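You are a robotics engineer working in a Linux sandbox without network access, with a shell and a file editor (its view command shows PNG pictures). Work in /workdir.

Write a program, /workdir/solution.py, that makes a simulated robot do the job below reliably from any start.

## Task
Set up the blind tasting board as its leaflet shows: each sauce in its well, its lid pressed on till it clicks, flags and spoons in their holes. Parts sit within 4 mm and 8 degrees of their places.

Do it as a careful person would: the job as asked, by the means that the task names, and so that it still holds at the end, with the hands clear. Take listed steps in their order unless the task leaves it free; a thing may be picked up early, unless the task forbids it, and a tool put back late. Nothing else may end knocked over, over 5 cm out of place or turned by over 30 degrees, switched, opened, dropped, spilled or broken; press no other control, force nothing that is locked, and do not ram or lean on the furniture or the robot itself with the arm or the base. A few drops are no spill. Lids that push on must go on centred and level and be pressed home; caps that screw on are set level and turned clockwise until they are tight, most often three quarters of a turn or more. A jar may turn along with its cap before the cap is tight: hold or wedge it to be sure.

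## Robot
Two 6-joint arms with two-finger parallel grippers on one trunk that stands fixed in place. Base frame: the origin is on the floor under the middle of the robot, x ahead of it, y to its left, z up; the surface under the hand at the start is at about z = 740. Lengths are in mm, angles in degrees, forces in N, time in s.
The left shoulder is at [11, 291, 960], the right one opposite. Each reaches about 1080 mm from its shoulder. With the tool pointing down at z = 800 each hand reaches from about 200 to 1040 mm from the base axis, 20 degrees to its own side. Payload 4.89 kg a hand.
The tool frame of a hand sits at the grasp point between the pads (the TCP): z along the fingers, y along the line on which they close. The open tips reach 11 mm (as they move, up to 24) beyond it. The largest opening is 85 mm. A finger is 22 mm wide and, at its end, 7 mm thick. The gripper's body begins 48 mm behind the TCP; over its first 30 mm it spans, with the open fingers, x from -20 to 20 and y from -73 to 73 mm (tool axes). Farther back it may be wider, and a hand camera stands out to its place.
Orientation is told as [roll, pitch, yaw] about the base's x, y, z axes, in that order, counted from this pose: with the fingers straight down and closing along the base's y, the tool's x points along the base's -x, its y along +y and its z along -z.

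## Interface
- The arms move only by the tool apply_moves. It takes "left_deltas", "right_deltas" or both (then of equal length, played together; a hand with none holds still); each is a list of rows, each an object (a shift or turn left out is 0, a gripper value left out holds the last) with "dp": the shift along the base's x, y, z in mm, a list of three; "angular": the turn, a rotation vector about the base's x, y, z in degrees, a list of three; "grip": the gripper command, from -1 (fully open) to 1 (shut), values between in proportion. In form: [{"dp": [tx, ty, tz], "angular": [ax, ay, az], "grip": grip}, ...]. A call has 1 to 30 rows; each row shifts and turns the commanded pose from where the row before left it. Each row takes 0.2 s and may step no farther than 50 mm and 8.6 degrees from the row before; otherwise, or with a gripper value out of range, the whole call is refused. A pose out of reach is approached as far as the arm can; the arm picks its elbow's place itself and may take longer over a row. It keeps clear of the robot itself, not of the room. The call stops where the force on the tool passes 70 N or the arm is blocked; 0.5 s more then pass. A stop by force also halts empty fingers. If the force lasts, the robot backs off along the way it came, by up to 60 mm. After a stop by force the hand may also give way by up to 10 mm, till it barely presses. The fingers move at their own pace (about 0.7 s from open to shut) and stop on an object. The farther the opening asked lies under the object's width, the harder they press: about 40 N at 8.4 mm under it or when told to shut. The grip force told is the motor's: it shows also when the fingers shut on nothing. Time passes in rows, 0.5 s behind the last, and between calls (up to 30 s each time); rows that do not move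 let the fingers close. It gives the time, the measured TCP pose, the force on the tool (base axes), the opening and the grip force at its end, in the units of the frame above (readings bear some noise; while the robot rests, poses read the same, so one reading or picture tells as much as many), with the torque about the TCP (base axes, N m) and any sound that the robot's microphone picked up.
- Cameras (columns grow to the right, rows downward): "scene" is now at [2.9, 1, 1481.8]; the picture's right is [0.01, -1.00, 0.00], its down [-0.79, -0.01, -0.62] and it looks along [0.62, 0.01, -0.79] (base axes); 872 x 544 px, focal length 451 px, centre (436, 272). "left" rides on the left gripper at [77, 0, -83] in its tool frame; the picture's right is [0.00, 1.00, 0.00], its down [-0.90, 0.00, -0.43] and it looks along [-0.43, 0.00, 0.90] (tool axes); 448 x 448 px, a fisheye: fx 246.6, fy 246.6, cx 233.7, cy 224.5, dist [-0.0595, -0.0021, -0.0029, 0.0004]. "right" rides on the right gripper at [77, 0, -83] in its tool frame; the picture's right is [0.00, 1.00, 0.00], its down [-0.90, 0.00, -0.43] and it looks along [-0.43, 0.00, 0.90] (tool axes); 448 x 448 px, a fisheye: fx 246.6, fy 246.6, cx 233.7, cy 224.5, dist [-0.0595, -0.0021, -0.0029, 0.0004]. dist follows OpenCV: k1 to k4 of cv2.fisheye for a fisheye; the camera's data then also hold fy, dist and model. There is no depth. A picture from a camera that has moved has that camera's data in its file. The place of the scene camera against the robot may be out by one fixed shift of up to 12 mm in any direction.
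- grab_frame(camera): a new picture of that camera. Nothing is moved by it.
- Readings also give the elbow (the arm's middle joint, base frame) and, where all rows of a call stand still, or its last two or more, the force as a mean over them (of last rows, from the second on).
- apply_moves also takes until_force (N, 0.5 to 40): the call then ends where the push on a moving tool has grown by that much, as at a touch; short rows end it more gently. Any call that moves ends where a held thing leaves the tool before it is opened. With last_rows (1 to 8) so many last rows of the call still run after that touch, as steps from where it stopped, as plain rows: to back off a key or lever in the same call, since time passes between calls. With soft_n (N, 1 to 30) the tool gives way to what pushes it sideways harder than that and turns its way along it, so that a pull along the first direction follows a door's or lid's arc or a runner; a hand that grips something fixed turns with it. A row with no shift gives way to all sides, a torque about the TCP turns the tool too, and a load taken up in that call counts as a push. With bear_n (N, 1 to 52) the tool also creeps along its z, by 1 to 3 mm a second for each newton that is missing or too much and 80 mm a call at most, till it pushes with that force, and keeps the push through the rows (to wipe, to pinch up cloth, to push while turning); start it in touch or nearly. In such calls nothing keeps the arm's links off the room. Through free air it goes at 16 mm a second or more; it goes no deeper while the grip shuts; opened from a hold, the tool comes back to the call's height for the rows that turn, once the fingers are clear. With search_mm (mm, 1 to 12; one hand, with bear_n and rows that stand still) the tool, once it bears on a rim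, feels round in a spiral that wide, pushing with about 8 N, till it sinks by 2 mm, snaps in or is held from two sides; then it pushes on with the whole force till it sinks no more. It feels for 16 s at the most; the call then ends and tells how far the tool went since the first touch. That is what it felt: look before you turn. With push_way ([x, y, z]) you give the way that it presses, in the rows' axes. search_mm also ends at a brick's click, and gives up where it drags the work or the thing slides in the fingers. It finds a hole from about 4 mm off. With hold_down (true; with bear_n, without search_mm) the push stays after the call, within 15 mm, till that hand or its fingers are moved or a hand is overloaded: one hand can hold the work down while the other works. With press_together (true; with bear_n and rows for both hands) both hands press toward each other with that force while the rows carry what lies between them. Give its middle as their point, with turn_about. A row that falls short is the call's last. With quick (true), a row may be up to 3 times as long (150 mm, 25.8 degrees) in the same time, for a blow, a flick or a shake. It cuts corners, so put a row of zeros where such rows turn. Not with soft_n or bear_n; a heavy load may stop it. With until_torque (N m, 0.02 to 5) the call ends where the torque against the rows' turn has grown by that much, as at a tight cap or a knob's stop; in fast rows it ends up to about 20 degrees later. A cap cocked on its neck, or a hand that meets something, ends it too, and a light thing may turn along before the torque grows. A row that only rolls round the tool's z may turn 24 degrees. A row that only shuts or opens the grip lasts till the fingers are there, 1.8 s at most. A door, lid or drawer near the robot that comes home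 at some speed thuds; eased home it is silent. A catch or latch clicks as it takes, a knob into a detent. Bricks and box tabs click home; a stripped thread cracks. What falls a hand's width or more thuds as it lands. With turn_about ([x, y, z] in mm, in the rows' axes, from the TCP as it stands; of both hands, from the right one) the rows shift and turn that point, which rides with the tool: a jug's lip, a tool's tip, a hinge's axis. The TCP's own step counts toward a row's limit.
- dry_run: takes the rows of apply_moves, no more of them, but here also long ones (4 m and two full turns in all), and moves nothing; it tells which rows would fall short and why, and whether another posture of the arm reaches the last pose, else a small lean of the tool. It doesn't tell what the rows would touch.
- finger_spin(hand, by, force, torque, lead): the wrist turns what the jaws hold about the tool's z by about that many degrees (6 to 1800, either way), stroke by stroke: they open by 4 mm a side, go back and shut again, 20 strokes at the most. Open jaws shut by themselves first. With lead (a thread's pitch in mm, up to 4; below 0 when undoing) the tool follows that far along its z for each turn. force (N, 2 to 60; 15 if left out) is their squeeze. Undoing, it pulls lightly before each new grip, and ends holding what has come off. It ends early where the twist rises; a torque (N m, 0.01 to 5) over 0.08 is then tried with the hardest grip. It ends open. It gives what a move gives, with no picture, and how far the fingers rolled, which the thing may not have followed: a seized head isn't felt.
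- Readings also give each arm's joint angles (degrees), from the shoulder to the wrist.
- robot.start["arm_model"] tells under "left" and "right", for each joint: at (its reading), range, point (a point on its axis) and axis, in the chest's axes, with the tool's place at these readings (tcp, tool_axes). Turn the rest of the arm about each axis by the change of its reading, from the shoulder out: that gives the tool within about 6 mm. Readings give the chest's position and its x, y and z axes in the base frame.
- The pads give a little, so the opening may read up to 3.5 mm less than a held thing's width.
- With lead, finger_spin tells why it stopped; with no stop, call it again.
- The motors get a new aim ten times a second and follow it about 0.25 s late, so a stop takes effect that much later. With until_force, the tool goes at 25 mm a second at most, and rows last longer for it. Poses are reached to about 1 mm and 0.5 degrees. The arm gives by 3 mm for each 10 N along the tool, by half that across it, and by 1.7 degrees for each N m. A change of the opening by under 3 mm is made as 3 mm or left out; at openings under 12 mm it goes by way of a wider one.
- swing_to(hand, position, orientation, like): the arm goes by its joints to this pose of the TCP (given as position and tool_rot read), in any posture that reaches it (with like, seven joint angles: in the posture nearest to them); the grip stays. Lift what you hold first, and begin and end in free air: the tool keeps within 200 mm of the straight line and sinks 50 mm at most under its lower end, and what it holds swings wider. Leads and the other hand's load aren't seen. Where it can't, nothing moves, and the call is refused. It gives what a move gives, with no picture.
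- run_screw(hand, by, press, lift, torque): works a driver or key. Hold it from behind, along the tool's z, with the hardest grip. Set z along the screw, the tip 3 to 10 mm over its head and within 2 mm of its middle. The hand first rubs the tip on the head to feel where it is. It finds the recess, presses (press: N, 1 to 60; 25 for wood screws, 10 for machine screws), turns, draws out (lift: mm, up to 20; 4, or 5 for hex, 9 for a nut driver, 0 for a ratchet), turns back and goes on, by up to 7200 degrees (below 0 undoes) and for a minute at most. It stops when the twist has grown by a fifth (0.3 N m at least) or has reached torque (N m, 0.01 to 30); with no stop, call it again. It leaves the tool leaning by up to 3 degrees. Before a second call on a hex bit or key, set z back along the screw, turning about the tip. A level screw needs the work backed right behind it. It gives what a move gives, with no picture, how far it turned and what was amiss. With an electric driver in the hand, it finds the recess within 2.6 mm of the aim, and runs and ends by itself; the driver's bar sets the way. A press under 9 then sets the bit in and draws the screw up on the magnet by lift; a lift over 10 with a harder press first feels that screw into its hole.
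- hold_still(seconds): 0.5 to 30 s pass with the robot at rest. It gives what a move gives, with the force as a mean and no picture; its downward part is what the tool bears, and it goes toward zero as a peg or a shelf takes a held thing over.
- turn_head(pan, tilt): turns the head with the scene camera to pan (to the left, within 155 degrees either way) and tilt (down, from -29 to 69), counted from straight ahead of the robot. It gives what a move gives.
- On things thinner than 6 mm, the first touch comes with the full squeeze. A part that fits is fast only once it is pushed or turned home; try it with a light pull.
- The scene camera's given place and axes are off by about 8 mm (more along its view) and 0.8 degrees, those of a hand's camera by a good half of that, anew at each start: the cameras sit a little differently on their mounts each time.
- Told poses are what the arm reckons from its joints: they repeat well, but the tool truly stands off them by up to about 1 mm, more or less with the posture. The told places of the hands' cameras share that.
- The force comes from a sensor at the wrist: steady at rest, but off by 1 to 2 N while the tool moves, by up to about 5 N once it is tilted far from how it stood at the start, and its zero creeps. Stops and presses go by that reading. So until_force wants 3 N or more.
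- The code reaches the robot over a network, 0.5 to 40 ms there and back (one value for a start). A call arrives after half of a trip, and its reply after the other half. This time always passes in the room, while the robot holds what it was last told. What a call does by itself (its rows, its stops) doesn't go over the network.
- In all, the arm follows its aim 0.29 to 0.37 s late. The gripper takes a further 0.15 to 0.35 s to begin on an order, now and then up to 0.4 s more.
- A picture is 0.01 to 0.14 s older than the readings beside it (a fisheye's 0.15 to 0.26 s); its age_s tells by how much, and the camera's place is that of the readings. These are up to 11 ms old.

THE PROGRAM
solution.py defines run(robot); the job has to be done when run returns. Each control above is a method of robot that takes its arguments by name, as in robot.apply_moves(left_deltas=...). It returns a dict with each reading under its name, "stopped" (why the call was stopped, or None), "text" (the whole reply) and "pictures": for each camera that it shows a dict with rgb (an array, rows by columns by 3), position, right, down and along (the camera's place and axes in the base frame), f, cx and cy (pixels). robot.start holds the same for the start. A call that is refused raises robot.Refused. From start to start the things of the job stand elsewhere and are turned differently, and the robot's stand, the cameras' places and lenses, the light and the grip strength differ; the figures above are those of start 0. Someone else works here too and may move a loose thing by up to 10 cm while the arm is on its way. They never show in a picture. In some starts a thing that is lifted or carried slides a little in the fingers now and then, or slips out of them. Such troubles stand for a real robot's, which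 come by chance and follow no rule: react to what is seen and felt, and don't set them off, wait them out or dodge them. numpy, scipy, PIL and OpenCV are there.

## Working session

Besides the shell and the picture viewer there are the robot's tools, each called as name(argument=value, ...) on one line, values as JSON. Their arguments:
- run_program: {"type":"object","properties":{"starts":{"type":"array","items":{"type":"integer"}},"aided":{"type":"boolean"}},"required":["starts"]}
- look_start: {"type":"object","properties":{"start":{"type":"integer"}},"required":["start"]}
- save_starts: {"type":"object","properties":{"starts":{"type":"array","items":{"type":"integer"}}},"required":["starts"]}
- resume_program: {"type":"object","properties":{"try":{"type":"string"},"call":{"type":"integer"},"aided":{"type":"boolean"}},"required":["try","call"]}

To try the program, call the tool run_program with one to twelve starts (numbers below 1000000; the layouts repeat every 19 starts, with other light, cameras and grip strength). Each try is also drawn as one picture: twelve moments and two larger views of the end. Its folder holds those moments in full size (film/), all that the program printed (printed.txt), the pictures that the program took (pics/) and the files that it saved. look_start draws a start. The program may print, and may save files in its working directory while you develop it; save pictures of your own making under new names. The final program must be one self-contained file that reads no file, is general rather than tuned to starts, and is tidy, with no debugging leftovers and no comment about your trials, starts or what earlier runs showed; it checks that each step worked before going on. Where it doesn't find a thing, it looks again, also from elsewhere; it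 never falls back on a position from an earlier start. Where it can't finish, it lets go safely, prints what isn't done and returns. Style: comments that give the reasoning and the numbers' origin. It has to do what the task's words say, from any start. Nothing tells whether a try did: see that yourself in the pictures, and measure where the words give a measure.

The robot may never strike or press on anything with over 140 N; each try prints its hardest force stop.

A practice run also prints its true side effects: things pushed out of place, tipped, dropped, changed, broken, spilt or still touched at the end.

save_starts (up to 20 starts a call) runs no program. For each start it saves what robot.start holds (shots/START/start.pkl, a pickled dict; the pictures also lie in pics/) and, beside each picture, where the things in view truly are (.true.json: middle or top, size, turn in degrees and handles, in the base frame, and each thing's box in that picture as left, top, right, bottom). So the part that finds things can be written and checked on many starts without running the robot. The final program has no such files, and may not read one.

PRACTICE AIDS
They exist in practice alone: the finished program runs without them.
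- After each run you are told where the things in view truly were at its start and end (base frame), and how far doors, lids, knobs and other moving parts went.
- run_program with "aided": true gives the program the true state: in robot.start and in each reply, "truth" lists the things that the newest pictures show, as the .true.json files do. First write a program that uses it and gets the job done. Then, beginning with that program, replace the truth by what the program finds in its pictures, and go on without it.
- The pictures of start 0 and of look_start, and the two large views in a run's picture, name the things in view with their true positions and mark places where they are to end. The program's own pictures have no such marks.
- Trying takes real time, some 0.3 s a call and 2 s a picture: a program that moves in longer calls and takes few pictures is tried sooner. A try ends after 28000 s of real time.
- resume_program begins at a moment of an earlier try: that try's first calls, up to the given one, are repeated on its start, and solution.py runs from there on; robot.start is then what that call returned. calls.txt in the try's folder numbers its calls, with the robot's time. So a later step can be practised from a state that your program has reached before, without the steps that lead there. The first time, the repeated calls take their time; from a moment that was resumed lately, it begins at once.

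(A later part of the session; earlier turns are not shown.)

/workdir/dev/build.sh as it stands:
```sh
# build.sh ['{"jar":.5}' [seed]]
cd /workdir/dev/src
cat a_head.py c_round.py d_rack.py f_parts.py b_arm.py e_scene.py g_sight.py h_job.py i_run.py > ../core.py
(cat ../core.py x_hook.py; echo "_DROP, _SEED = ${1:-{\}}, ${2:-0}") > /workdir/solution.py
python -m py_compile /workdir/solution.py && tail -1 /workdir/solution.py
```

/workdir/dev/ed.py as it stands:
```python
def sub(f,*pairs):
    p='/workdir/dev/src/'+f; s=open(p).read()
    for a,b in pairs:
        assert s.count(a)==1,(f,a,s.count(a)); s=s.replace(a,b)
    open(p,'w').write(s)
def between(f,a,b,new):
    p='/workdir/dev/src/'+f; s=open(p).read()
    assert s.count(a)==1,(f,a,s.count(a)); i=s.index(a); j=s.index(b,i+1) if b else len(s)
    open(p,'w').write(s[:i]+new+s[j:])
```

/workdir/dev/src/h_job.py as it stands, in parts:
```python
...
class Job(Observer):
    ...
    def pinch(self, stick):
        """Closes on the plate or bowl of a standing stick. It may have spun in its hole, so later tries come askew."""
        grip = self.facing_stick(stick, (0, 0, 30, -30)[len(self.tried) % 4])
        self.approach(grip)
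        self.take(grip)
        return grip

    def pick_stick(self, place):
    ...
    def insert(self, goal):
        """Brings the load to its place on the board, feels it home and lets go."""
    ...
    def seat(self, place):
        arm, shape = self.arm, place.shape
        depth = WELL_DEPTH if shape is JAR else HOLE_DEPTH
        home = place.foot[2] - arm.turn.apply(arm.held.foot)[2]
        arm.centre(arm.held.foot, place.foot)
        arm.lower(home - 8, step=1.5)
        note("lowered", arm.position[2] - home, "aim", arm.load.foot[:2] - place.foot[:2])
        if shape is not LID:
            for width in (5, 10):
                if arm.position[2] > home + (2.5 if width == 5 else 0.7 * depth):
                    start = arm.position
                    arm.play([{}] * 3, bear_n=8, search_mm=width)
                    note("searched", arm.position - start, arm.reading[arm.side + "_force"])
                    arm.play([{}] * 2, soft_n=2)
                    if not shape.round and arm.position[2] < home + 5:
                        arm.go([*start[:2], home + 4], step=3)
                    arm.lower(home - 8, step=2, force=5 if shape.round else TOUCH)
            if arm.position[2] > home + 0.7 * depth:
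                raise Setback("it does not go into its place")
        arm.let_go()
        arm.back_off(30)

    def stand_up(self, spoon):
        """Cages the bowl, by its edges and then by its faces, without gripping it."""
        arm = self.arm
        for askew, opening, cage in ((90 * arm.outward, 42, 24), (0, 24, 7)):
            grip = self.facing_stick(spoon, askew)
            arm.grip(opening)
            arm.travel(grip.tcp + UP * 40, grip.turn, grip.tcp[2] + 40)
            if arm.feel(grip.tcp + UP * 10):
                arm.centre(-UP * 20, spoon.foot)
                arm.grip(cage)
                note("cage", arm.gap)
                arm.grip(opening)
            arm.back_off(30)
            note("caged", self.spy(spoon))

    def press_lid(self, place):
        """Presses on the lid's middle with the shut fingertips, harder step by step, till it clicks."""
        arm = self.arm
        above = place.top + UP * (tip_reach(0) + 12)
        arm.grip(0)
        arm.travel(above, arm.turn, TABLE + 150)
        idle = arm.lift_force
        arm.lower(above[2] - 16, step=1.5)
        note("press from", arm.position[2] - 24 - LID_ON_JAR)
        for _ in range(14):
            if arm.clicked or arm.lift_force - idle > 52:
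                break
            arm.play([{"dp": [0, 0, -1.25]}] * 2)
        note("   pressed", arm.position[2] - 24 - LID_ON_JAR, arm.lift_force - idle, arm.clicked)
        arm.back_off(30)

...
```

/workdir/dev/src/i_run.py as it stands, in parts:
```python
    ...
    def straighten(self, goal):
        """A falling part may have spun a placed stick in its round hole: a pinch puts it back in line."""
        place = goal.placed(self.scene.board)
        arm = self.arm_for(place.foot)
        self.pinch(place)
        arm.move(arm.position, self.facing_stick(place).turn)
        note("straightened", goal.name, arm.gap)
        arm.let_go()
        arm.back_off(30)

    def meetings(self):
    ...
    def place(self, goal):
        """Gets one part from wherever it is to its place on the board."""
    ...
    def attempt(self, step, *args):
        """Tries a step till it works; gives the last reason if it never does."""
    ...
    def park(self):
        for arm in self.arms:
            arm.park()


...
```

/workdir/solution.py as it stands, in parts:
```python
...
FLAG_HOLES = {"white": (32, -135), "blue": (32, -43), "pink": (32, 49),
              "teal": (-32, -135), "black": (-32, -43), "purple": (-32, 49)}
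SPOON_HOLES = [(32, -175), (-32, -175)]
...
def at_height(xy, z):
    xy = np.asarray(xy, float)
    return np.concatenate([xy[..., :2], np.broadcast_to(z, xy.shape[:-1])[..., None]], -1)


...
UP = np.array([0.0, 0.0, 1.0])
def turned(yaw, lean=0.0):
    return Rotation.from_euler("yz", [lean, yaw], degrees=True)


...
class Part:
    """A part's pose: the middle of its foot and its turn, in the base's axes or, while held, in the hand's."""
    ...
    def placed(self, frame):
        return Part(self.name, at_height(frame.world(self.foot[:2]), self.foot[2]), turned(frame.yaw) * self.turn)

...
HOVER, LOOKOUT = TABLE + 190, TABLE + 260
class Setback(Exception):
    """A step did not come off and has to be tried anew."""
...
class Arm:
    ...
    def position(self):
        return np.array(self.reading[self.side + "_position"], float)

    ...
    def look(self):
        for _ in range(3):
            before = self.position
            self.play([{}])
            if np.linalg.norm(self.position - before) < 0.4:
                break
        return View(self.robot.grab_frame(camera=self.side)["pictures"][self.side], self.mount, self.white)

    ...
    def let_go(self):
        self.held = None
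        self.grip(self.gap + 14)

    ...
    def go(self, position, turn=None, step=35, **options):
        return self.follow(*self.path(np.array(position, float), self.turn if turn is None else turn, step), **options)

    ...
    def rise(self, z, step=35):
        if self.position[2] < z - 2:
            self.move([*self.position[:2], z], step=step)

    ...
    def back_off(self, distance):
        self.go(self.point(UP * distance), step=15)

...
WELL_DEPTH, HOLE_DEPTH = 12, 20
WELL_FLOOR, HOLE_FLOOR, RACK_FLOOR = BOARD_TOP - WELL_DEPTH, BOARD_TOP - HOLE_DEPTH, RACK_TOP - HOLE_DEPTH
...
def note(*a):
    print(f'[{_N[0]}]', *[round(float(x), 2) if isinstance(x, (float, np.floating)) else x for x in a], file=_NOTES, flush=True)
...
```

```bash
cd /workdir/runs; for d in 019*; do grep -E "RELEASED|cage|lowered|searched|SETBACK" $d/notes.txt | sed -E 's/^\[[0-9]+\] //; s/array//; s/ +/ /g; s/aim.*//; s/(searched [^]]*\]).*/\1/' | tr '\n' ';' | sed "s/lowered/\n${d: -2} low/g"; done | cut -c1-230
```

```text
22 low -0.09 ;
22 low 18.7 ;searched [ 0.3 -0.3 -18.6];
22 low 18.7 ;searched [ -0.3 -0.3 -18.6];RELEASED (([-2.4, -2.8]), 5, -90.0);cage 24.0;caged (([-2.4, 1.2]), 4, -91.0);cage 7.9;caged (([-2.4, 1.2]), 4, -90.0);
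22 low 19.1 ;searched [ -0.2 -1.4 -19.3];RELEASED (([-2.6, 1. ]), 4, -90.0);cage 24.0;caged (([-2.6, 0. ]), 4, -90.0);cage 6.0;caged (([-2.6, 2. ]), 4, -91.0);
22 low 18.5 ;searched [ -0.4 -5.2 -18.7];RELEASED (([0.6, 1.1]), 0, -90.0);cage 24.0;caged (([0.6, 1.1]), 0, -90.0);cage 6.0;caged (([0.6, 1.1]), 0, -90.0);
22 low 18.4 ;searched [ -4.9 3.2 -19.9];RELEASED (([-1.5, 0.1]), 3, -90.0);cage 24.0;caged (([-1.5, 0.1]), 3, -90.0);cage 7.9;caged (([-0.5, -0.9]), 2, -90.0);
22 low 0.1 ;RELEASED (([ 0.5, -0.1]), 0, -90.0);cage 24.0;caged (([ 0.5, -0.1]), 0, -90.0);cage 7.9;caged (([ 0.5, -0.1]), 0, -90.0);
22 low -0.2 ;RELEASED (([ 0.5, -0.2]), 0, -90.0);cage 24.0;caged (([ 0.5, -0.2]), 0, -90.0);cage 6.0;caged (([ 0.5, -0.2]), 0, -90.0);
25 low 0.2 ;
25 low 18.9 ;searched [ -2.9 4.6 -19. ];
25 low 18.4 ;searched [ -4.3 2. -18.8];RELEASED (([ 1. , -3.1]), 4, -89.0);cage 24.0;caged (([1. , 0.9]), 3, -89.0);cage 6.0;caged (([-1. , -3.1]), 4, -90.0);
25 low 18.9 ;searched [ -0.6 0.2 -18.9];RELEASED (([-1., -3.]), 4, -90.0);cage 24.0;caged (([0., 0.]), 0, -90.0);cage 6.0;caged (([0., 0.]), 0, -90.0);
25 low 18.6 ;searched [ -2.2 3.5 -20.1];RELEASED (([-2.9, -1. ]), 3, -88.0);cage 24.0;caged (([-2.9, -1. ]), 3, -88.0);cage 8.0;caged (([ 1.1, -1. ]), 2, -90.0);
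25 low 19.3 ;searched [ 1.1 5.2 -20.9];RELEASED (([-0.9, -1.3]), 0, -90.0);cage 24.0;caged (([-0.9, -1.3]), 0, -90.0);cage 6.0;caged (([-0.9, -1.3]), 0, -90.0);
25 low 19.5 ;searched [ -0.8 -0.3 -19.5];RELEASED (([ 0., -0.]), 0, -90.0);cage 24.0;caged (([ 0., -0.]), 0, -90.0);cage 8.0;caged (([ 0., -0.]), 0, -90.0);
25 low 19.2 ;searched [ -0.5 0.1 -19.3];RELEASED (([0.1, 0.1]), 0, -90.0);cage 24.0;caged (([0.1, 0.1]), 0, -90.0);cage 6.0;caged (([0.1, 0.1]), 0, -90.0);
29 low -0.4 ;
29 low 0.1 ;
29 low 0.1 ;RELEASED (([ 0.3, -0.2]), 0, -90.0);cage 24.0;caged (([ 0.3, -0.2]), 0, -90.0);cage 8.0;caged (([ 0.3, -0.2]), 0, -90.0);
29 low 0.0 ;RELEASED (([ 2.7, -1.7]), 3, -90.0);cage 24.0;caged (([2.7, 0.3]), 3, -90.0);cage 6.0;caged (([ 0.7, -0.7]), 0, -90.0);
29 low 18.4 ;searched [ -1.2 6.3 -18.7];RELEASED (([-0.8, 2.8]), 4, -89.0);cage 24.0;caged (([ 2.2, -0.2]), 3, -85.0);cage 6.0;caged (([ 0.2, -0.2]), 0, -90.0);
29 low 19.31 ;searched [ -0.1 0.9 -18.9];RELEASED (([ 0.4, -0.3]), 0, -90.0);cage 24.0;caged (([ 0.4, -0.3]), 0, -90.0);cage 8.0;caged (([ 0.4, -0.3]), 0, -90.0);
29 low 18.81 ;searched [ -1.2 0.2 -18.8];RELEASED (([-2.7, 1.7]), 4, -90.0);cage 24.0;caged (([-2.7, -1.3]), 4, -89.0);cage 6.0;caged (([-2.7, -0.3]), 4, -90.0);
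29 low 0.0 ;RELEASED (([-2.7, -1.3]), 4, -90.0);cage 24.0;caged (([-2.7, 0.7]), 4, -90.0);cage 6.0;caged (([1.3, 2.7]), 4, -90.0);
```

```bash
cd /workdir/dev; python - <<'E'
from ed import *
between('h_job.py','    def stand_up(','    def press_lid(','')
sub('h_job.py',('''                raise Setback("it does not go into its place")
        arm.let_go()
        arm.back_off(30)
''','''                raise Setback("it does not go into its place")
        self.release(place)

    def release(self, place):
        """A stick topples against its hole's side once it is free; leant to the front first, it keeps out of the corners."""
        arm = self.arm
        if not place.shape.round:
            pivot = place.foot + UP * HOLE_DEPTH / 2
            tip = Rotation.from_rotvec(at_height(-2.5 * self.scene.board.axes[1], 0), degrees=True)
            arm.go(pivot + tip.apply(arm.position - pivot), tip * arm.turn, step=2)
        arm.let_go()
        arm.back_off(30)
'''))
sub('i_run.py',('''        note("straightened", goal.name, arm.gap)
        arm.let_go()
        arm.back_off(30)
''','''        note("straightened", goal.name, arm.gap)
        self.release(place)
'''))
E
bash build.sh; cat >> ../solution.py <<'E'
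def _spy2(self, place):
    a=self.arm; key=place.name
    a.rise(HOVER); T=[x for x in a.look().truth_ if key in x['name']]
    x=min(T,key=lambda x:np.linalg.norm(x['centre']-place.middle)) if T else None
    return x and (np.round(x['centre']-place.middle,1)[:2],x['tilt'],x['yaw'])
Job.spy=_spy2
def _run(robot):
    job=Job(robot); job.attempt(job.get_bearings)
    for name,ab,n in [(c,FLAG_HOLES[c],3) for c in ('white','purple')]+[('spoon',ab,4) for ab in SPOON_HOLES]:
        goal=Part(name,[*ab,HOLE_FLOOR],turned(90)); job.tried=[]
        job.pick_stick(goal.placed(job.scene.board))
        for k in range(n):
            job.insert(goal); place=goal.placed(job.scene.board)
            note('RELEASED',name,job.spy(place))
            if k<n-1: job.tried=[]; job.pinch(place); job.arm.rise(job.arm.position[2]+40,step=6)
        job.scene.done.append(goal); job.arm.rise(HOVER)
    job.park()
E
```

```text
_DROP, _SEED = {}, 0
```

run_program(starts=[22,25,29], aided=true)

```text
start 22: the program ran to its end; ended at 702 s after 449 calls; force stops 0; side effects: none; picture: runs/020_start22/film.png
truly, at the start (base frame, mm): barbecue sauce sample middle [665.0, -284.0, 760.0], turned 115.0 degrees; pink flag middle [540.0, -16.0, 786.0], turned -87.0 degrees; mustard sample middle [478.0, -270.0, 760.0], turned 163.0 degrees; blue flag middle [532.0, 116.0, 786.0], turned -88.0 degrees; ketchup sample middle [275.0, -125.0, 760.0], turned 4.0 degrees; white flag middle [543.0, -107.0, 786.0], turned -87.0 degrees; relish sample middle [395.0, -232.0, 760.0], turned 9.0 degrees; purple flag middle [537.0, 69.0, 786.0], turned -88.0 degrees; burger sauce sample middle [246.0, -254.0, 760.0], turned 105.0 degrees; black flag middle [540.0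, -64.0, 786.0], turned -87.0 degrees; mayonnaise sample middle [315.0, -267.0, 760.0], turned -170.0 degrees; teal flag middle [536.0, 24.0, 786.0], turned -87.0 degrees; tasting spoon middle [545.0, -150.0, 798.0], turned -87.0 degrees; tasting spoon middle [547.0, -194.0, 798.0], turned -87.0 degrees; sample lid middle [305.0, 348.0, 746.0], turned -176.0 degrees; sample lid middle [641.0, 261.0, 746.0], turned 113.0 degrees
truly, at the end (base frame, mm): barbecue sauce sample middle [665.0, -284.0, 760.0], turned 115.0 degrees; pink flag middle [541.0, -16.0, 786.0], turned -87.0 degrees; mustard sample middle [478.0, -270.0, 760.0], turned 163.0 degrees; blue flag middle [532.0, 116.0, 786.0], turned -87.0 degrees; ketchup sample middle [275.0, -125.0, 760.0], turned 4.0 degrees; white flag middle [431.0, -98.0, 788.0], turned -91.0 degrees; relish sample middle [395.0, -232.0, 760.0], turned 9.0 degrees; purple flag middle [368.0, 85.0, 788.0], turned -91.0 degrees; burger sauce sample middle [246.0, -254.0, 760.0], turned 105.0 degrees; black flag middle [540.0, -64.0, 786.0], turned -87.0 degrees; mayonnaise sample middle [315.0, -267.0, 760.0], turned -170.0 degrees; teal flag middle [536.0, 24.0, 786.0], turned -87.0 degrees; tasting spoon middle [430.0, -136.0, 800.0], turned -90.0 degrees; tasting spoon middle [366.0, -139.0, 800.0], turned -90.0 degrees; sample lid middle [305.0, 348.0, 746.0], turned -176.0 degrees; sample lid middle [641.0, 261.0, 746.0], turned 113.0 degrees

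start 25: the program ran to its end; ended at 700 s after 460 calls; force stops 0; side effects: none; picture: runs/020_start25/film.png
truly, at the start (base frame, mm): barbecue sauce sample middle [668.0, 58.0, 760.0], turned 88.0 degrees; pink flag middle [587.0, 197.0, 786.0], turned -92.0 degrees; mustard sample middle [652.0, -45.0, 760.0], turned -37.0 degrees; blue flag middle [589.0, 329.0, 786.0], turned -92.0 degrees; ketchup sample middle [321.0, -5.0, 760.0], turned 63.0 degrees; white flag middle [582.0, 105.0, 786.0], turned -92.0 degrees; relish sample middle [433.0, -192.0, 760.0], turned 35.0 degrees; purple flag middle [591.0, 281.0, 786.0], turned -92.0 degrees; burger sauce sample middle [468.0, -89.0, 760.0], turned -94.0 degrees; black flag middle [584.0, 149.0, 786.0], turned -92.0 degrees; mayonnaise sample middle [649.0, -138.0, 760.0], turned 17.0 degrees; teal flag middle [587.0, 237.0, 786.0], turned -92.0 degrees; tasting spoon middle [581.0, 63.0, 798.0], turned -92.0 degrees; tasting spoon middle [580.0, 19.0, 798.0], turned -92.0 degrees; sample lid middle [661.0, 435.0, 746.0], turned 104.0 degrees; sample lid middle [300.0, 191.0, 746.0], turned 8.0 degrees
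truly, at the end (base frame, mm): barbecue sauce sample middle [668.0, 58.0, 760.0], turned 88.0 degrees; pink flag middle [588.0, 197.0, 786.0], turned -92.0 degrees; mustard sample middle [652.0, -45.0, 760.0], turned -37.0 degrees; blue flag middle [589.0, 329.0, 786.0], turned -92.0 degrees; ketchup sample middle [321.0, -5.0, 760.0], turned 63.0 degrees; white flag middle [482.0, 51.0, 788.0], turned -90.0 degrees; relish sample middle [433.0, -192.0, 760.0], turned 35.0 degrees; purple flag middle [418.0, 235.0, 788.0], turned -90.0 degrees; burger sauce sample middle [468.0, -89.0, 760.0], turned -94.0 degrees; black flag middle [583.0, 149.0, 786.0], turned -92.0 degrees; mayonnaise sample middle [649.0, -138.0, 760.0], turned 17.0 degrees; teal flag middle [586.0, 237.0, 786.0], turned -92.0 degrees; tasting spoon middle [417.0, 16.0, 800.0], turned -88.0 degrees; tasting spoon middle [481.0, 14.0, 800.0], turned -90.0 degrees; sample lid middle [661.0, 435.0, 746.0], turned 104.0 degrees; sample lid middle [300.0, 191.0, 746.0], turned 8.0 degrees

start 29: the program ran to its end; ended at 695 s after 488 calls; force stops 0; side effects: none; picture: runs/020_start29/film.png
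truly, at the start (base frame, mm): barbecue sauce sample middle [505.0, -78.0, 760.0], turned 82.0 degrees; pink flag middle [783.0, -17.0, 786.0], turned -94.0 degrees; mustard sample middle [579.0, -257.0, 760.0], turned -108.0 degrees; blue flag middle [789.0, 115.0, 786.0], turned -94.0 degrees; ketchup sample middle [538.0, -330.0, 760.0], turned 75.0 degrees; white flag middle [776.0, -108.0, 786.0], turned -94.0 degrees; relish sample middle [492.0, -209.0, 760.0], turned 158.0 degrees; purple flag middle [790.0, 67.0, 786.0], turned -94.0 degrees; burger sauce sample middle [655.0, -275.0, 760.0], turned -27.0 degrees; black flag middle [778.0, -64.0, 786.0], turned -94.0 degrees; mayonnaise sample middle [747.0, -325.0, 760.0], turned -85.0 degrees; teal flag middle [784.0, 24.0, 786.0], turned -94.0 degrees; tasting spoon middle [774.0, -150.0, 798.0], turned -94.0 degrees; tasting spoon middle [771.0, -194.0, 798.0], turned -94.0 degrees; sample lid middle [574.0, 239.0, 746.0], turned -123.0 degrees; sample lid middle [508.0, 29.0, 746.0], turned 107.0 degrees
truly, at the end (base frame, mm): barbecue sauce sample middle [505.0, -78.0, 760.0], turned 82.0 degrees; pink flag middle [784.0, -17.0, 786.0], turned -94.0 degrees; mustard sample middle [579.0, -257.0, 760.0], turned -108.0 degrees; blue flag middle [789.0, 115.0, 786.0], turned -94.0 degrees; ketchup sample middle [538.0, -330.0, 760.0], turned 75.0 degrees; white flag middle [682.0, -96.0, 788.0], turned -90.0 degrees; relish sample middle [492.0, -209.0, 760.0], turned 158.0 degrees; purple flag middle [618.0, 85.0, 788.0], turned -90.0 degrees; burger sauce sample middle [655.0, -275.0, 760.0], turned -27.0 degrees; black flag middle [778.0, -64.0, 786.0], turned -94.0 degrees; mayonnaise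 sample middle [747.0, -325.0, 760.0], turned -85.0 degrees; teal flag middle [783.0, 24.0, 786.0], turned -94.0 degrees; tasting spoon middle [617.0, -134.0, 800.0], turned -89.0 degrees; tasting spoon middle [681.0, -137.0, 800.0], turned -90.0 degrees; sample lid middle [574.0, 239.0, 746.0], turned -123.0 degrees; sample lid middle [508.0, 29.0, 746.0], turned 107.0 degrees
```

```bash
cd /workdir/runs; for d in 020*; do grep -E "RELEASED|lowered|searched|SETBACK|Error|Setback" $d/notes.txt | sed -E 's/^\[[0-9]+\] //; s/array//; s/ +/ /g; s/aim.*//; s/(searched [^]]*\]).*/\1/' | tr '\n' ';' | sed "s/lowered/\n${d: -2} low/g"; done | cut -c1-230
```

```text
22 low -0.0 ;RELEASED white (([-1.2, -1.9]), 5, -90.0);
22 low 18.7 ;searched [ -0.2 2.6 -19.2];RELEASED white (([-1.3, -0.9]), 4, -89.0);
22 low 18.6 ;searched [ -0.5 1.1 -19.2];RELEASED white (([-1.3, -0.6]), 4, -90.0);
22 low 0.4 ;RELEASED purple (([-1.3, -0.9]), 4, -89.0);
22 low 0.2 ;RELEASED purple (([-1.5, -0.8]), 4, -90.0);
22 low -0.09 ;RELEASED purple (([-1.3, -0.6]), 4, -91.0);
22 low 18.5 ;searched [ -5.2 -3.4 -19.4];RELEASED spoon (([-2.4, 1. ]), 4, -89.0);
22 low -0.1 ;RELEASED spoon (([-1.9, 1.2]), 4, -90.0);
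22 low -0.19 ;RELEASED spoon (([-1.9, 1.4]), 4, -90.0);
22 low -0.3 ;RELEASED spoon (([-2.1, 1.3]), 4, -90.0);
22 low 0.2 ;RELEASED spoon (([-2.1, -0.6]), 4, -90.0);
22 low 18.2 ;searched [ -5.2 -2.6 -18.9];RELEASED spoon (([-3.1, -2.7]), 5, -90.0);
22 low 18.7 ;searched [ 1. -0.8 -18.5];RELEASED spoon (([-1.2, -2.9]), 4, -90.0);
22 low 18.5 ;searched [ -3.7 3.2 -19. ];RELEASED spoon (([-2.2, -1.8]), 5, -90.0);
25 low 18.9 ;searched [ 0.3 -0.2 -18.8];RELEASED white (([-2.6, -2.2]), 5, -90.0);
25 low 0.2 ;RELEASED white (([-2.8, -2.2]), 5, -90.0);
25 low 0.1 ;RELEASED white (([-1.6, -2.3]), 4, -90.0);
25 low 18.8 ;searched [ 0.3 0. -18.7];RELEASED purple (([-2. , -2.2]), 4, -90.0);
25 low 0.1 ;RELEASED purple (([-2.8, -2.2]), 5, -90.0);
25 low 0.3 ;RELEASED purple (([-2.6, -2.1]), 4, -90.0);
25 low -0.0 ;RELEASED spoon (([-3.7, -1.2]), 4, -90.0);
25 low 18.8 ;searched [ -2.3 5.8 -20.1];RELEASED spoon (([-3.8, -0.2]), 4, -89.0);
25 low 0.1 ;RELEASED spoon (([-2.8, -0.1]), 3, -90.0);
25 low 0.1 ;RELEASED spoon (([-3.7, 0.8]), 4, -90.0);
25 low 18.8 ;searched [ -2.3 6.9 -19. ];RELEASED spoon (([-3.8, -0.2]), 4, -89.0);
25 low 18.8 ;searched [ 1.1 4.6 -18.4];RELEASED spoon (([-3.8, 3. ]), 5, -90.0);
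25 low 19.1 ;searched [ -4.9 -8. -20.3];RELEASED spoon (([-3.9, 2. ]), 5, -89.0);
25 low 18.6 ;searched [ 0.1 -6.4 -18.7];RELEASED spoon (([-3.7, 2.7]), 5, -88.0);
29 low 6.4 ;searched [ 0.5 5.4 -7.6];RELEASED white (([-1.5, -0.4]), 4, -89.0);
29 low 19.1 ;searched [ 0.1 1.2 -19.8];RELEASED white (([-1.4, -0.3]), 4, -90.0);
29 low 0.11 ;RELEASED white (([-1.5, 0.6]), 4, -90.0);
29 low -0.1 ;RELEASED purple (([-1.9, -1.6]), 5, -90.0);
29 low 18.7 ;searched [ 2.1 3.8 -19.2];RELEASED purple (([-1.9, -0.7]), 4, -89.0);
29 low -0.1 ;RELEASED purple (([-2. , -1.6]), 5, -90.0);
29 low 0.1 ;RELEASED spoon (([-1.4, -0.4]), 3, -89.0);
29 low 0.2 ;RELEASED spoon (([-2.5, -0.5]), 4, -89.0);
29 low 0.1 ;RELEASED spoon (([-2.3, -0.6]), 4, -90.0);
29 low 0.2 ;RELEASED spoon (([-2.3, -0.6]), 4, -90.0);
29 low 18.6 ;searched [ -3. 0.1 -20.5];RELEASED spoon (([-2.9, 0.7]), 4, -88.0);
29 low 0.1 ;RELEASED spoon (([-2.8, 0.8]), 4, -90.0);
29 low -0.3 ;RELEASED spoon (([-2.8, 2.8]), 5, -90.0);
29 low 19.3 ;searched [ 0.7 -0.5 -17.4];RELEASED spoon (([-2.5, 2.5]), 5, -89.0);
```

```bash
cd /workdir/dev/src; wc -l *; cat h_job.py
```

```text
  243 a_head.py
  181 b_arm.py
  126 c_round.py
   69 d_rack.py
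  130 e_scene.py
  275 f_parts.py
  194 g_sight.py
  223 h_job.py
  220 i_run.py
   38 x_collect.py
   73 x_hook.py
   28 x_reach.py
 1800 total


STAND_OFF = 115
FREE_SPOTS = sorted(((a, b) for a in (-135, -70, 0, 70) for b in range(-330, 271, 30)),
                    key=lambda ab: np.hypot(3 * (ab[0] + 35), ab[1] + 30))


class Job(Observer):
    def __init__(self, robot):
        super().__init__(robot)
        self.astray = False
        self.tried, self.slot, self.girth = [], None, None
        self.todo, self.jolted = [], []

    def choose_grip(self, part, steepest, things=None):
        """The best grip on the part that the working arm can reach, or None."""
        arm = self.arm
        choices = [(cost + 25 * sum(map(grip.like, self.tried)), grip)
                   for cost, grip in ranked_grips(part, self.scene.solids(), steepest, things)
                   if 275 < arm.distance(grip.tcp + 240 * grip.way) < FAR_REACH + 20]
        for cost, grip in sorted(choices, key=lambda choice: choice[0])[:25]:
            above = grip.tcp + STAND_OFF * grip.way
            if arm.can_reach([at_height(above, HOVER), above, grip.tcp], grip.turn):
                note("grip", arm.side, "cost", cost, "ready", grip.ready, "passable", grip.passable, tilt_and_yaw(grip.turn), grip.held(grip.tcp).foot, len(choices))
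                return grip
        return None

    def approach(self, grip):
        self.tried.append(grip)
        self.arm.grip(grip.opening)
        self.arm.travel(grip.tcp + STAND_OFF * grip.way, grip.turn, HOVER)

    def take(self, grip):
        """Feels its way in from the stand-off and closes on the part."""
        arm, shape = self.arm, grip.part.shape
        self.astray = True
        if not arm.feel(grip.tcp, step=6):
            note("touch", (arm.position - grip.tcp) @ grip.way)
            if (arm.position - grip.tcp) @ grip.way > shape.slack + 3:
                raise Setback("the hand touched something beside it")
            arm.back_off(0.7 + tip_reach(shape.width) - tip_reach(grip.opening))
        arm.take(grip.held(arm.position), grip.widest)

    def sight_load(self, view):
        """Where the top of the held jar or lid shows, taken to be at its known height, with its radius; or None."""
        load = self.arm.load
        fits = [fit_top(view, load.top + self.arm.turn.apply([x, 0, 0]), load.name) for x in (0, -7, 7, -14, 14, -21)]
        centre, radius, seen = max(fits, key=lambda fit: fit[2] + 0.12 * (fit is fits[0]))
        note("load", centre - load.top, radius, seen)
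        return (centre, radius) if seen > 0.6 else None

    def shift_load(self, top):
        arm = self.arm
        arm.held = Part(arm.held.name, arm.held.foot + arm.offset(top) - arm.held.top, arm.held.turn)

    def pick_round(self, place):
        scene = self.scene
        part = self.whereabouts(place.name, place.foot)
        arm = self.arm_for(part.foot, place.foot)
        self.renew_backdrop(arm)
        arm.grip(part.shape.opening)
        scene.forget(part)
        for view in self.views_of(part.foot, HOVER):
            if seen := [p for p in scene.note_parts(view) if p.near(part, 15)]:
                break
        else:
            raise Setback("it is no longer where it was")
        part = seen[0]
        scene.forget(part)
        grip = self.choose_grip(part, 30, clutter(view, part.foot[:2]))
        if not grip:
            raise Setback("it is out of reach")
        self.approach(grip)
        top = top_near(arm.look(), part.name, part.top, 4)
        if top is None:
            raise Setback("it is no longer where it was")
        grip.shift(top - part.top)
        self.take(grip)
        top, self.girth = self.sight_load(arm.look()) or (arm.load.top, None)
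        self.shift_load(top)

    def facing_stick(self, stick, askew=0):
        return Grip(stick, 90 + 90 * self.arm.outward + askew, 0)

    def pinch(self, stick):
        """Closes on the plate or bowl of a standing stick. It may have spun in its hole, so later tries come askew."""
        grip = self.facing_stick(stick, (0, 0, 30, -30)[len(self.tried) % 4])
        self.approach(grip)
        self.take(grip)
        return grip

    def pick_stick(self, place):
        scene = self.scene
        if not scene.rack_read:
            self.sight_rack()
        stick = next((p for p in scene.racked if p.name == place.name), None)
        if not stick:
            raise Setback("it is not to be seen")
        arm = self.arm_for(stick.placed(scene.rack).foot, place.foot)
        self.renew_backdrop(arm)
        self.sight_rack()
        self.use(arm)
        scene.racked.remove(stick)
        self.slot, self.astray = stick, True
        grip = self.pinch(stick.placed(scene.rack))
        try:
            arm.rise(arm.position[2] + 30, step=6)
            arm.rise(arm.position[2] + 36)
        except Setback:
            scene.racked.insert(0, stick)
            self.astray = False
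            raise
        hole = Frame(*grip.part.foot[:2], scene.rack.yaw)
        shift = hole_offset(arm.look(), hole, RACK_TOP)
        note("picked", place.name, "hole", shift, arm.held.foot, arm.gap)
        if shift is not None:
            offset = grip.turn.inv().apply(at_height(hole.world(shift) - hole.xy, 0))
            arm.held = Part(place.name, arm.held.foot + [offset[0], 0, 0], arm.held.turn)

    def carry(self, xy, turn):
        """Takes the TCP over xy, no higher than the load needs to clear what stands on the way."""
        arm = self.arm
        relief, outline = Relief(self.scene.solids(), 8), arm.outline()
        path, turns = arm.path(at_height(xy, arm.position[2]), turn, 12)
        swept = [at_height(position, 0) + turn.apply(outline) for position, turn in zip(path, turns)]
        need = np.array([max(relief.overlap(points), BOARD_TOP - points[:, 2].min()) + 12 for points in swept])
        need[0] = max(need[0], arm.position[2])
        apart = abs(np.subtract.outer(range(len(need)), range(len(need))))
        path[:, 2] = (need - 18 * (apart - 1).clip(0)).max(1)
        arm.rise(path[0, 2], step=10)
        guard = {"until_force": 12} if len(self.tried) > 1 else {}
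        if not (arm.follow(path, turns, **guard) and arm.go(at_height(xy, need[-1]), turn, 15, **guard)):
            raise Setback("the load touched something on the way")
        arm.move(at_height(xy, need[-1]), turn)

    def insert(self, goal):
        """Brings the load to its place on the board, feels it home and lets go."""
        arm, shape = self.arm, goal.shape
        for again in (False, True):
            place = goal.placed(self.scene.board)
            turn = turned(self.scene.board.yaw - (0 if shape.round else 90 * arm.outward), arm.lean)
            self.carry(place.foot - turn.apply(arm.held.foot), turn)
            view = arm.look()
            if again or self.sight_board(view):
                break
        if shape.round and self.girth and (seen := self.sight_load(view)):
            if np.linalg.norm(seen[0] - arm.load.top) > 2:
                self.shift_load(view.position + (seen[0] - view.position) * self.girth / seen[1])
                note("slid to", arm.held.foot)
        self.seat(goal.placed(self.scene.board))

    def seat(self, place):
        arm, shape = self.arm, place.shape
        depth = WELL_DEPTH if shape is JAR else HOLE_DEPTH
        home = place.foot[2] - arm.turn.apply(arm.held.foot)[2]
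        arm.centre(arm.held.foot, place.foot)
        arm.lower(home - 8, step=1.5)
        note("lowered", arm.position[2] - home, "aim", arm.load.foot[:2] - place.foot[:2])
        if shape is not LID:
            for width in (5, 10):
                if arm.position[2] > home + (2.5 if width == 5 else 0.7 * depth):
                    start = arm.position
                    arm.play([{}] * 3, bear_n=8, search_mm=width)
                    note("searched", arm.position - start, arm.reading[arm.side + "_force"])
                    arm.play([{}] * 2, soft_n=2)
                    if not shape.round and arm.position[2] < home + 5:
                        arm.go([*start[:2], home + 4], step=3)
                    arm.lower(home - 8, step=2, force=5 if shape.round else TOUCH)
            if arm.position[2] > home + 0.7 * depth:
                raise Setback("it does not go into its place")
        self.release(place)

    def release(self, place):
        """A stick topples against its hole's side once it is free; leant to the front first, it keeps out of the corners."""
        arm = self.arm
        if not place.shape.round:
            pivot = place.foot + UP * HOLE_DEPTH / 2
            tip = Rotation.from_rotvec(at_height(-2.5 * self.scene.board.axes[1], 0), degrees=True)
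            arm.go(pivot + tip.apply(arm.position - pivot), tip * arm.turn, step=2)
        arm.let_go()
        arm.back_off(30)

    def press_lid(self, place):
        """Presses on the lid's middle with the shut fingertips, harder step by step, till it clicks."""
        arm = self.arm
        above = place.top + UP * (tip_reach(0) + 12)
        arm.grip(0)
        arm.travel(above, arm.turn, TABLE + 150)
        idle = arm.lift_force
        arm.lower(above[2] - 16, step=1.5)
        note("press from", arm.position[2] - 24 - LID_ON_JAR)
        for _ in range(14):
            if arm.clicked or arm.lift_force - idle > 52:
                break
            arm.play([{"dp": [0, 0, -1.25]}] * 2)
        note("   pressed", arm.position[2] - 24 - LID_ON_JAR, arm.lift_force - idle, arm.clicked)
        arm.back_off(30)

    def finish(self, goal):
        """Checks that the part is in its place, presses a lid home, and enters it as done."""
        arm, scene = self.arm, self.scene
        if goal.shape.round:
            for view in self.views_of(goal.placed(scene.board).foot, TABLE + 150):
                self.sight_board(view)
                place = goal.placed(scene.board)
                top = top_near(view, goal.name, place.top, 3 if goal.shape is JAR else 4.5)
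                note("seen", top is not None and top - place.top)
                if top is not None:
                    break
            else:
                return False
            if goal.shape is LID:
                self.press_lid(place)
                if not any(a.clicked for a in self.arms):
                    return False
            scene.done.append(Part(goal.name, at_height(scene.board.local(top), goal.foot[2])))
        else:
            views = self.stick_stands(goal.placed(scene.board))
            if not views:
                return False
            scene.done.append(goal)
            arm.backdrop = Backdrop(arm.backdrop.board, views, scene.solids())
        return True
```

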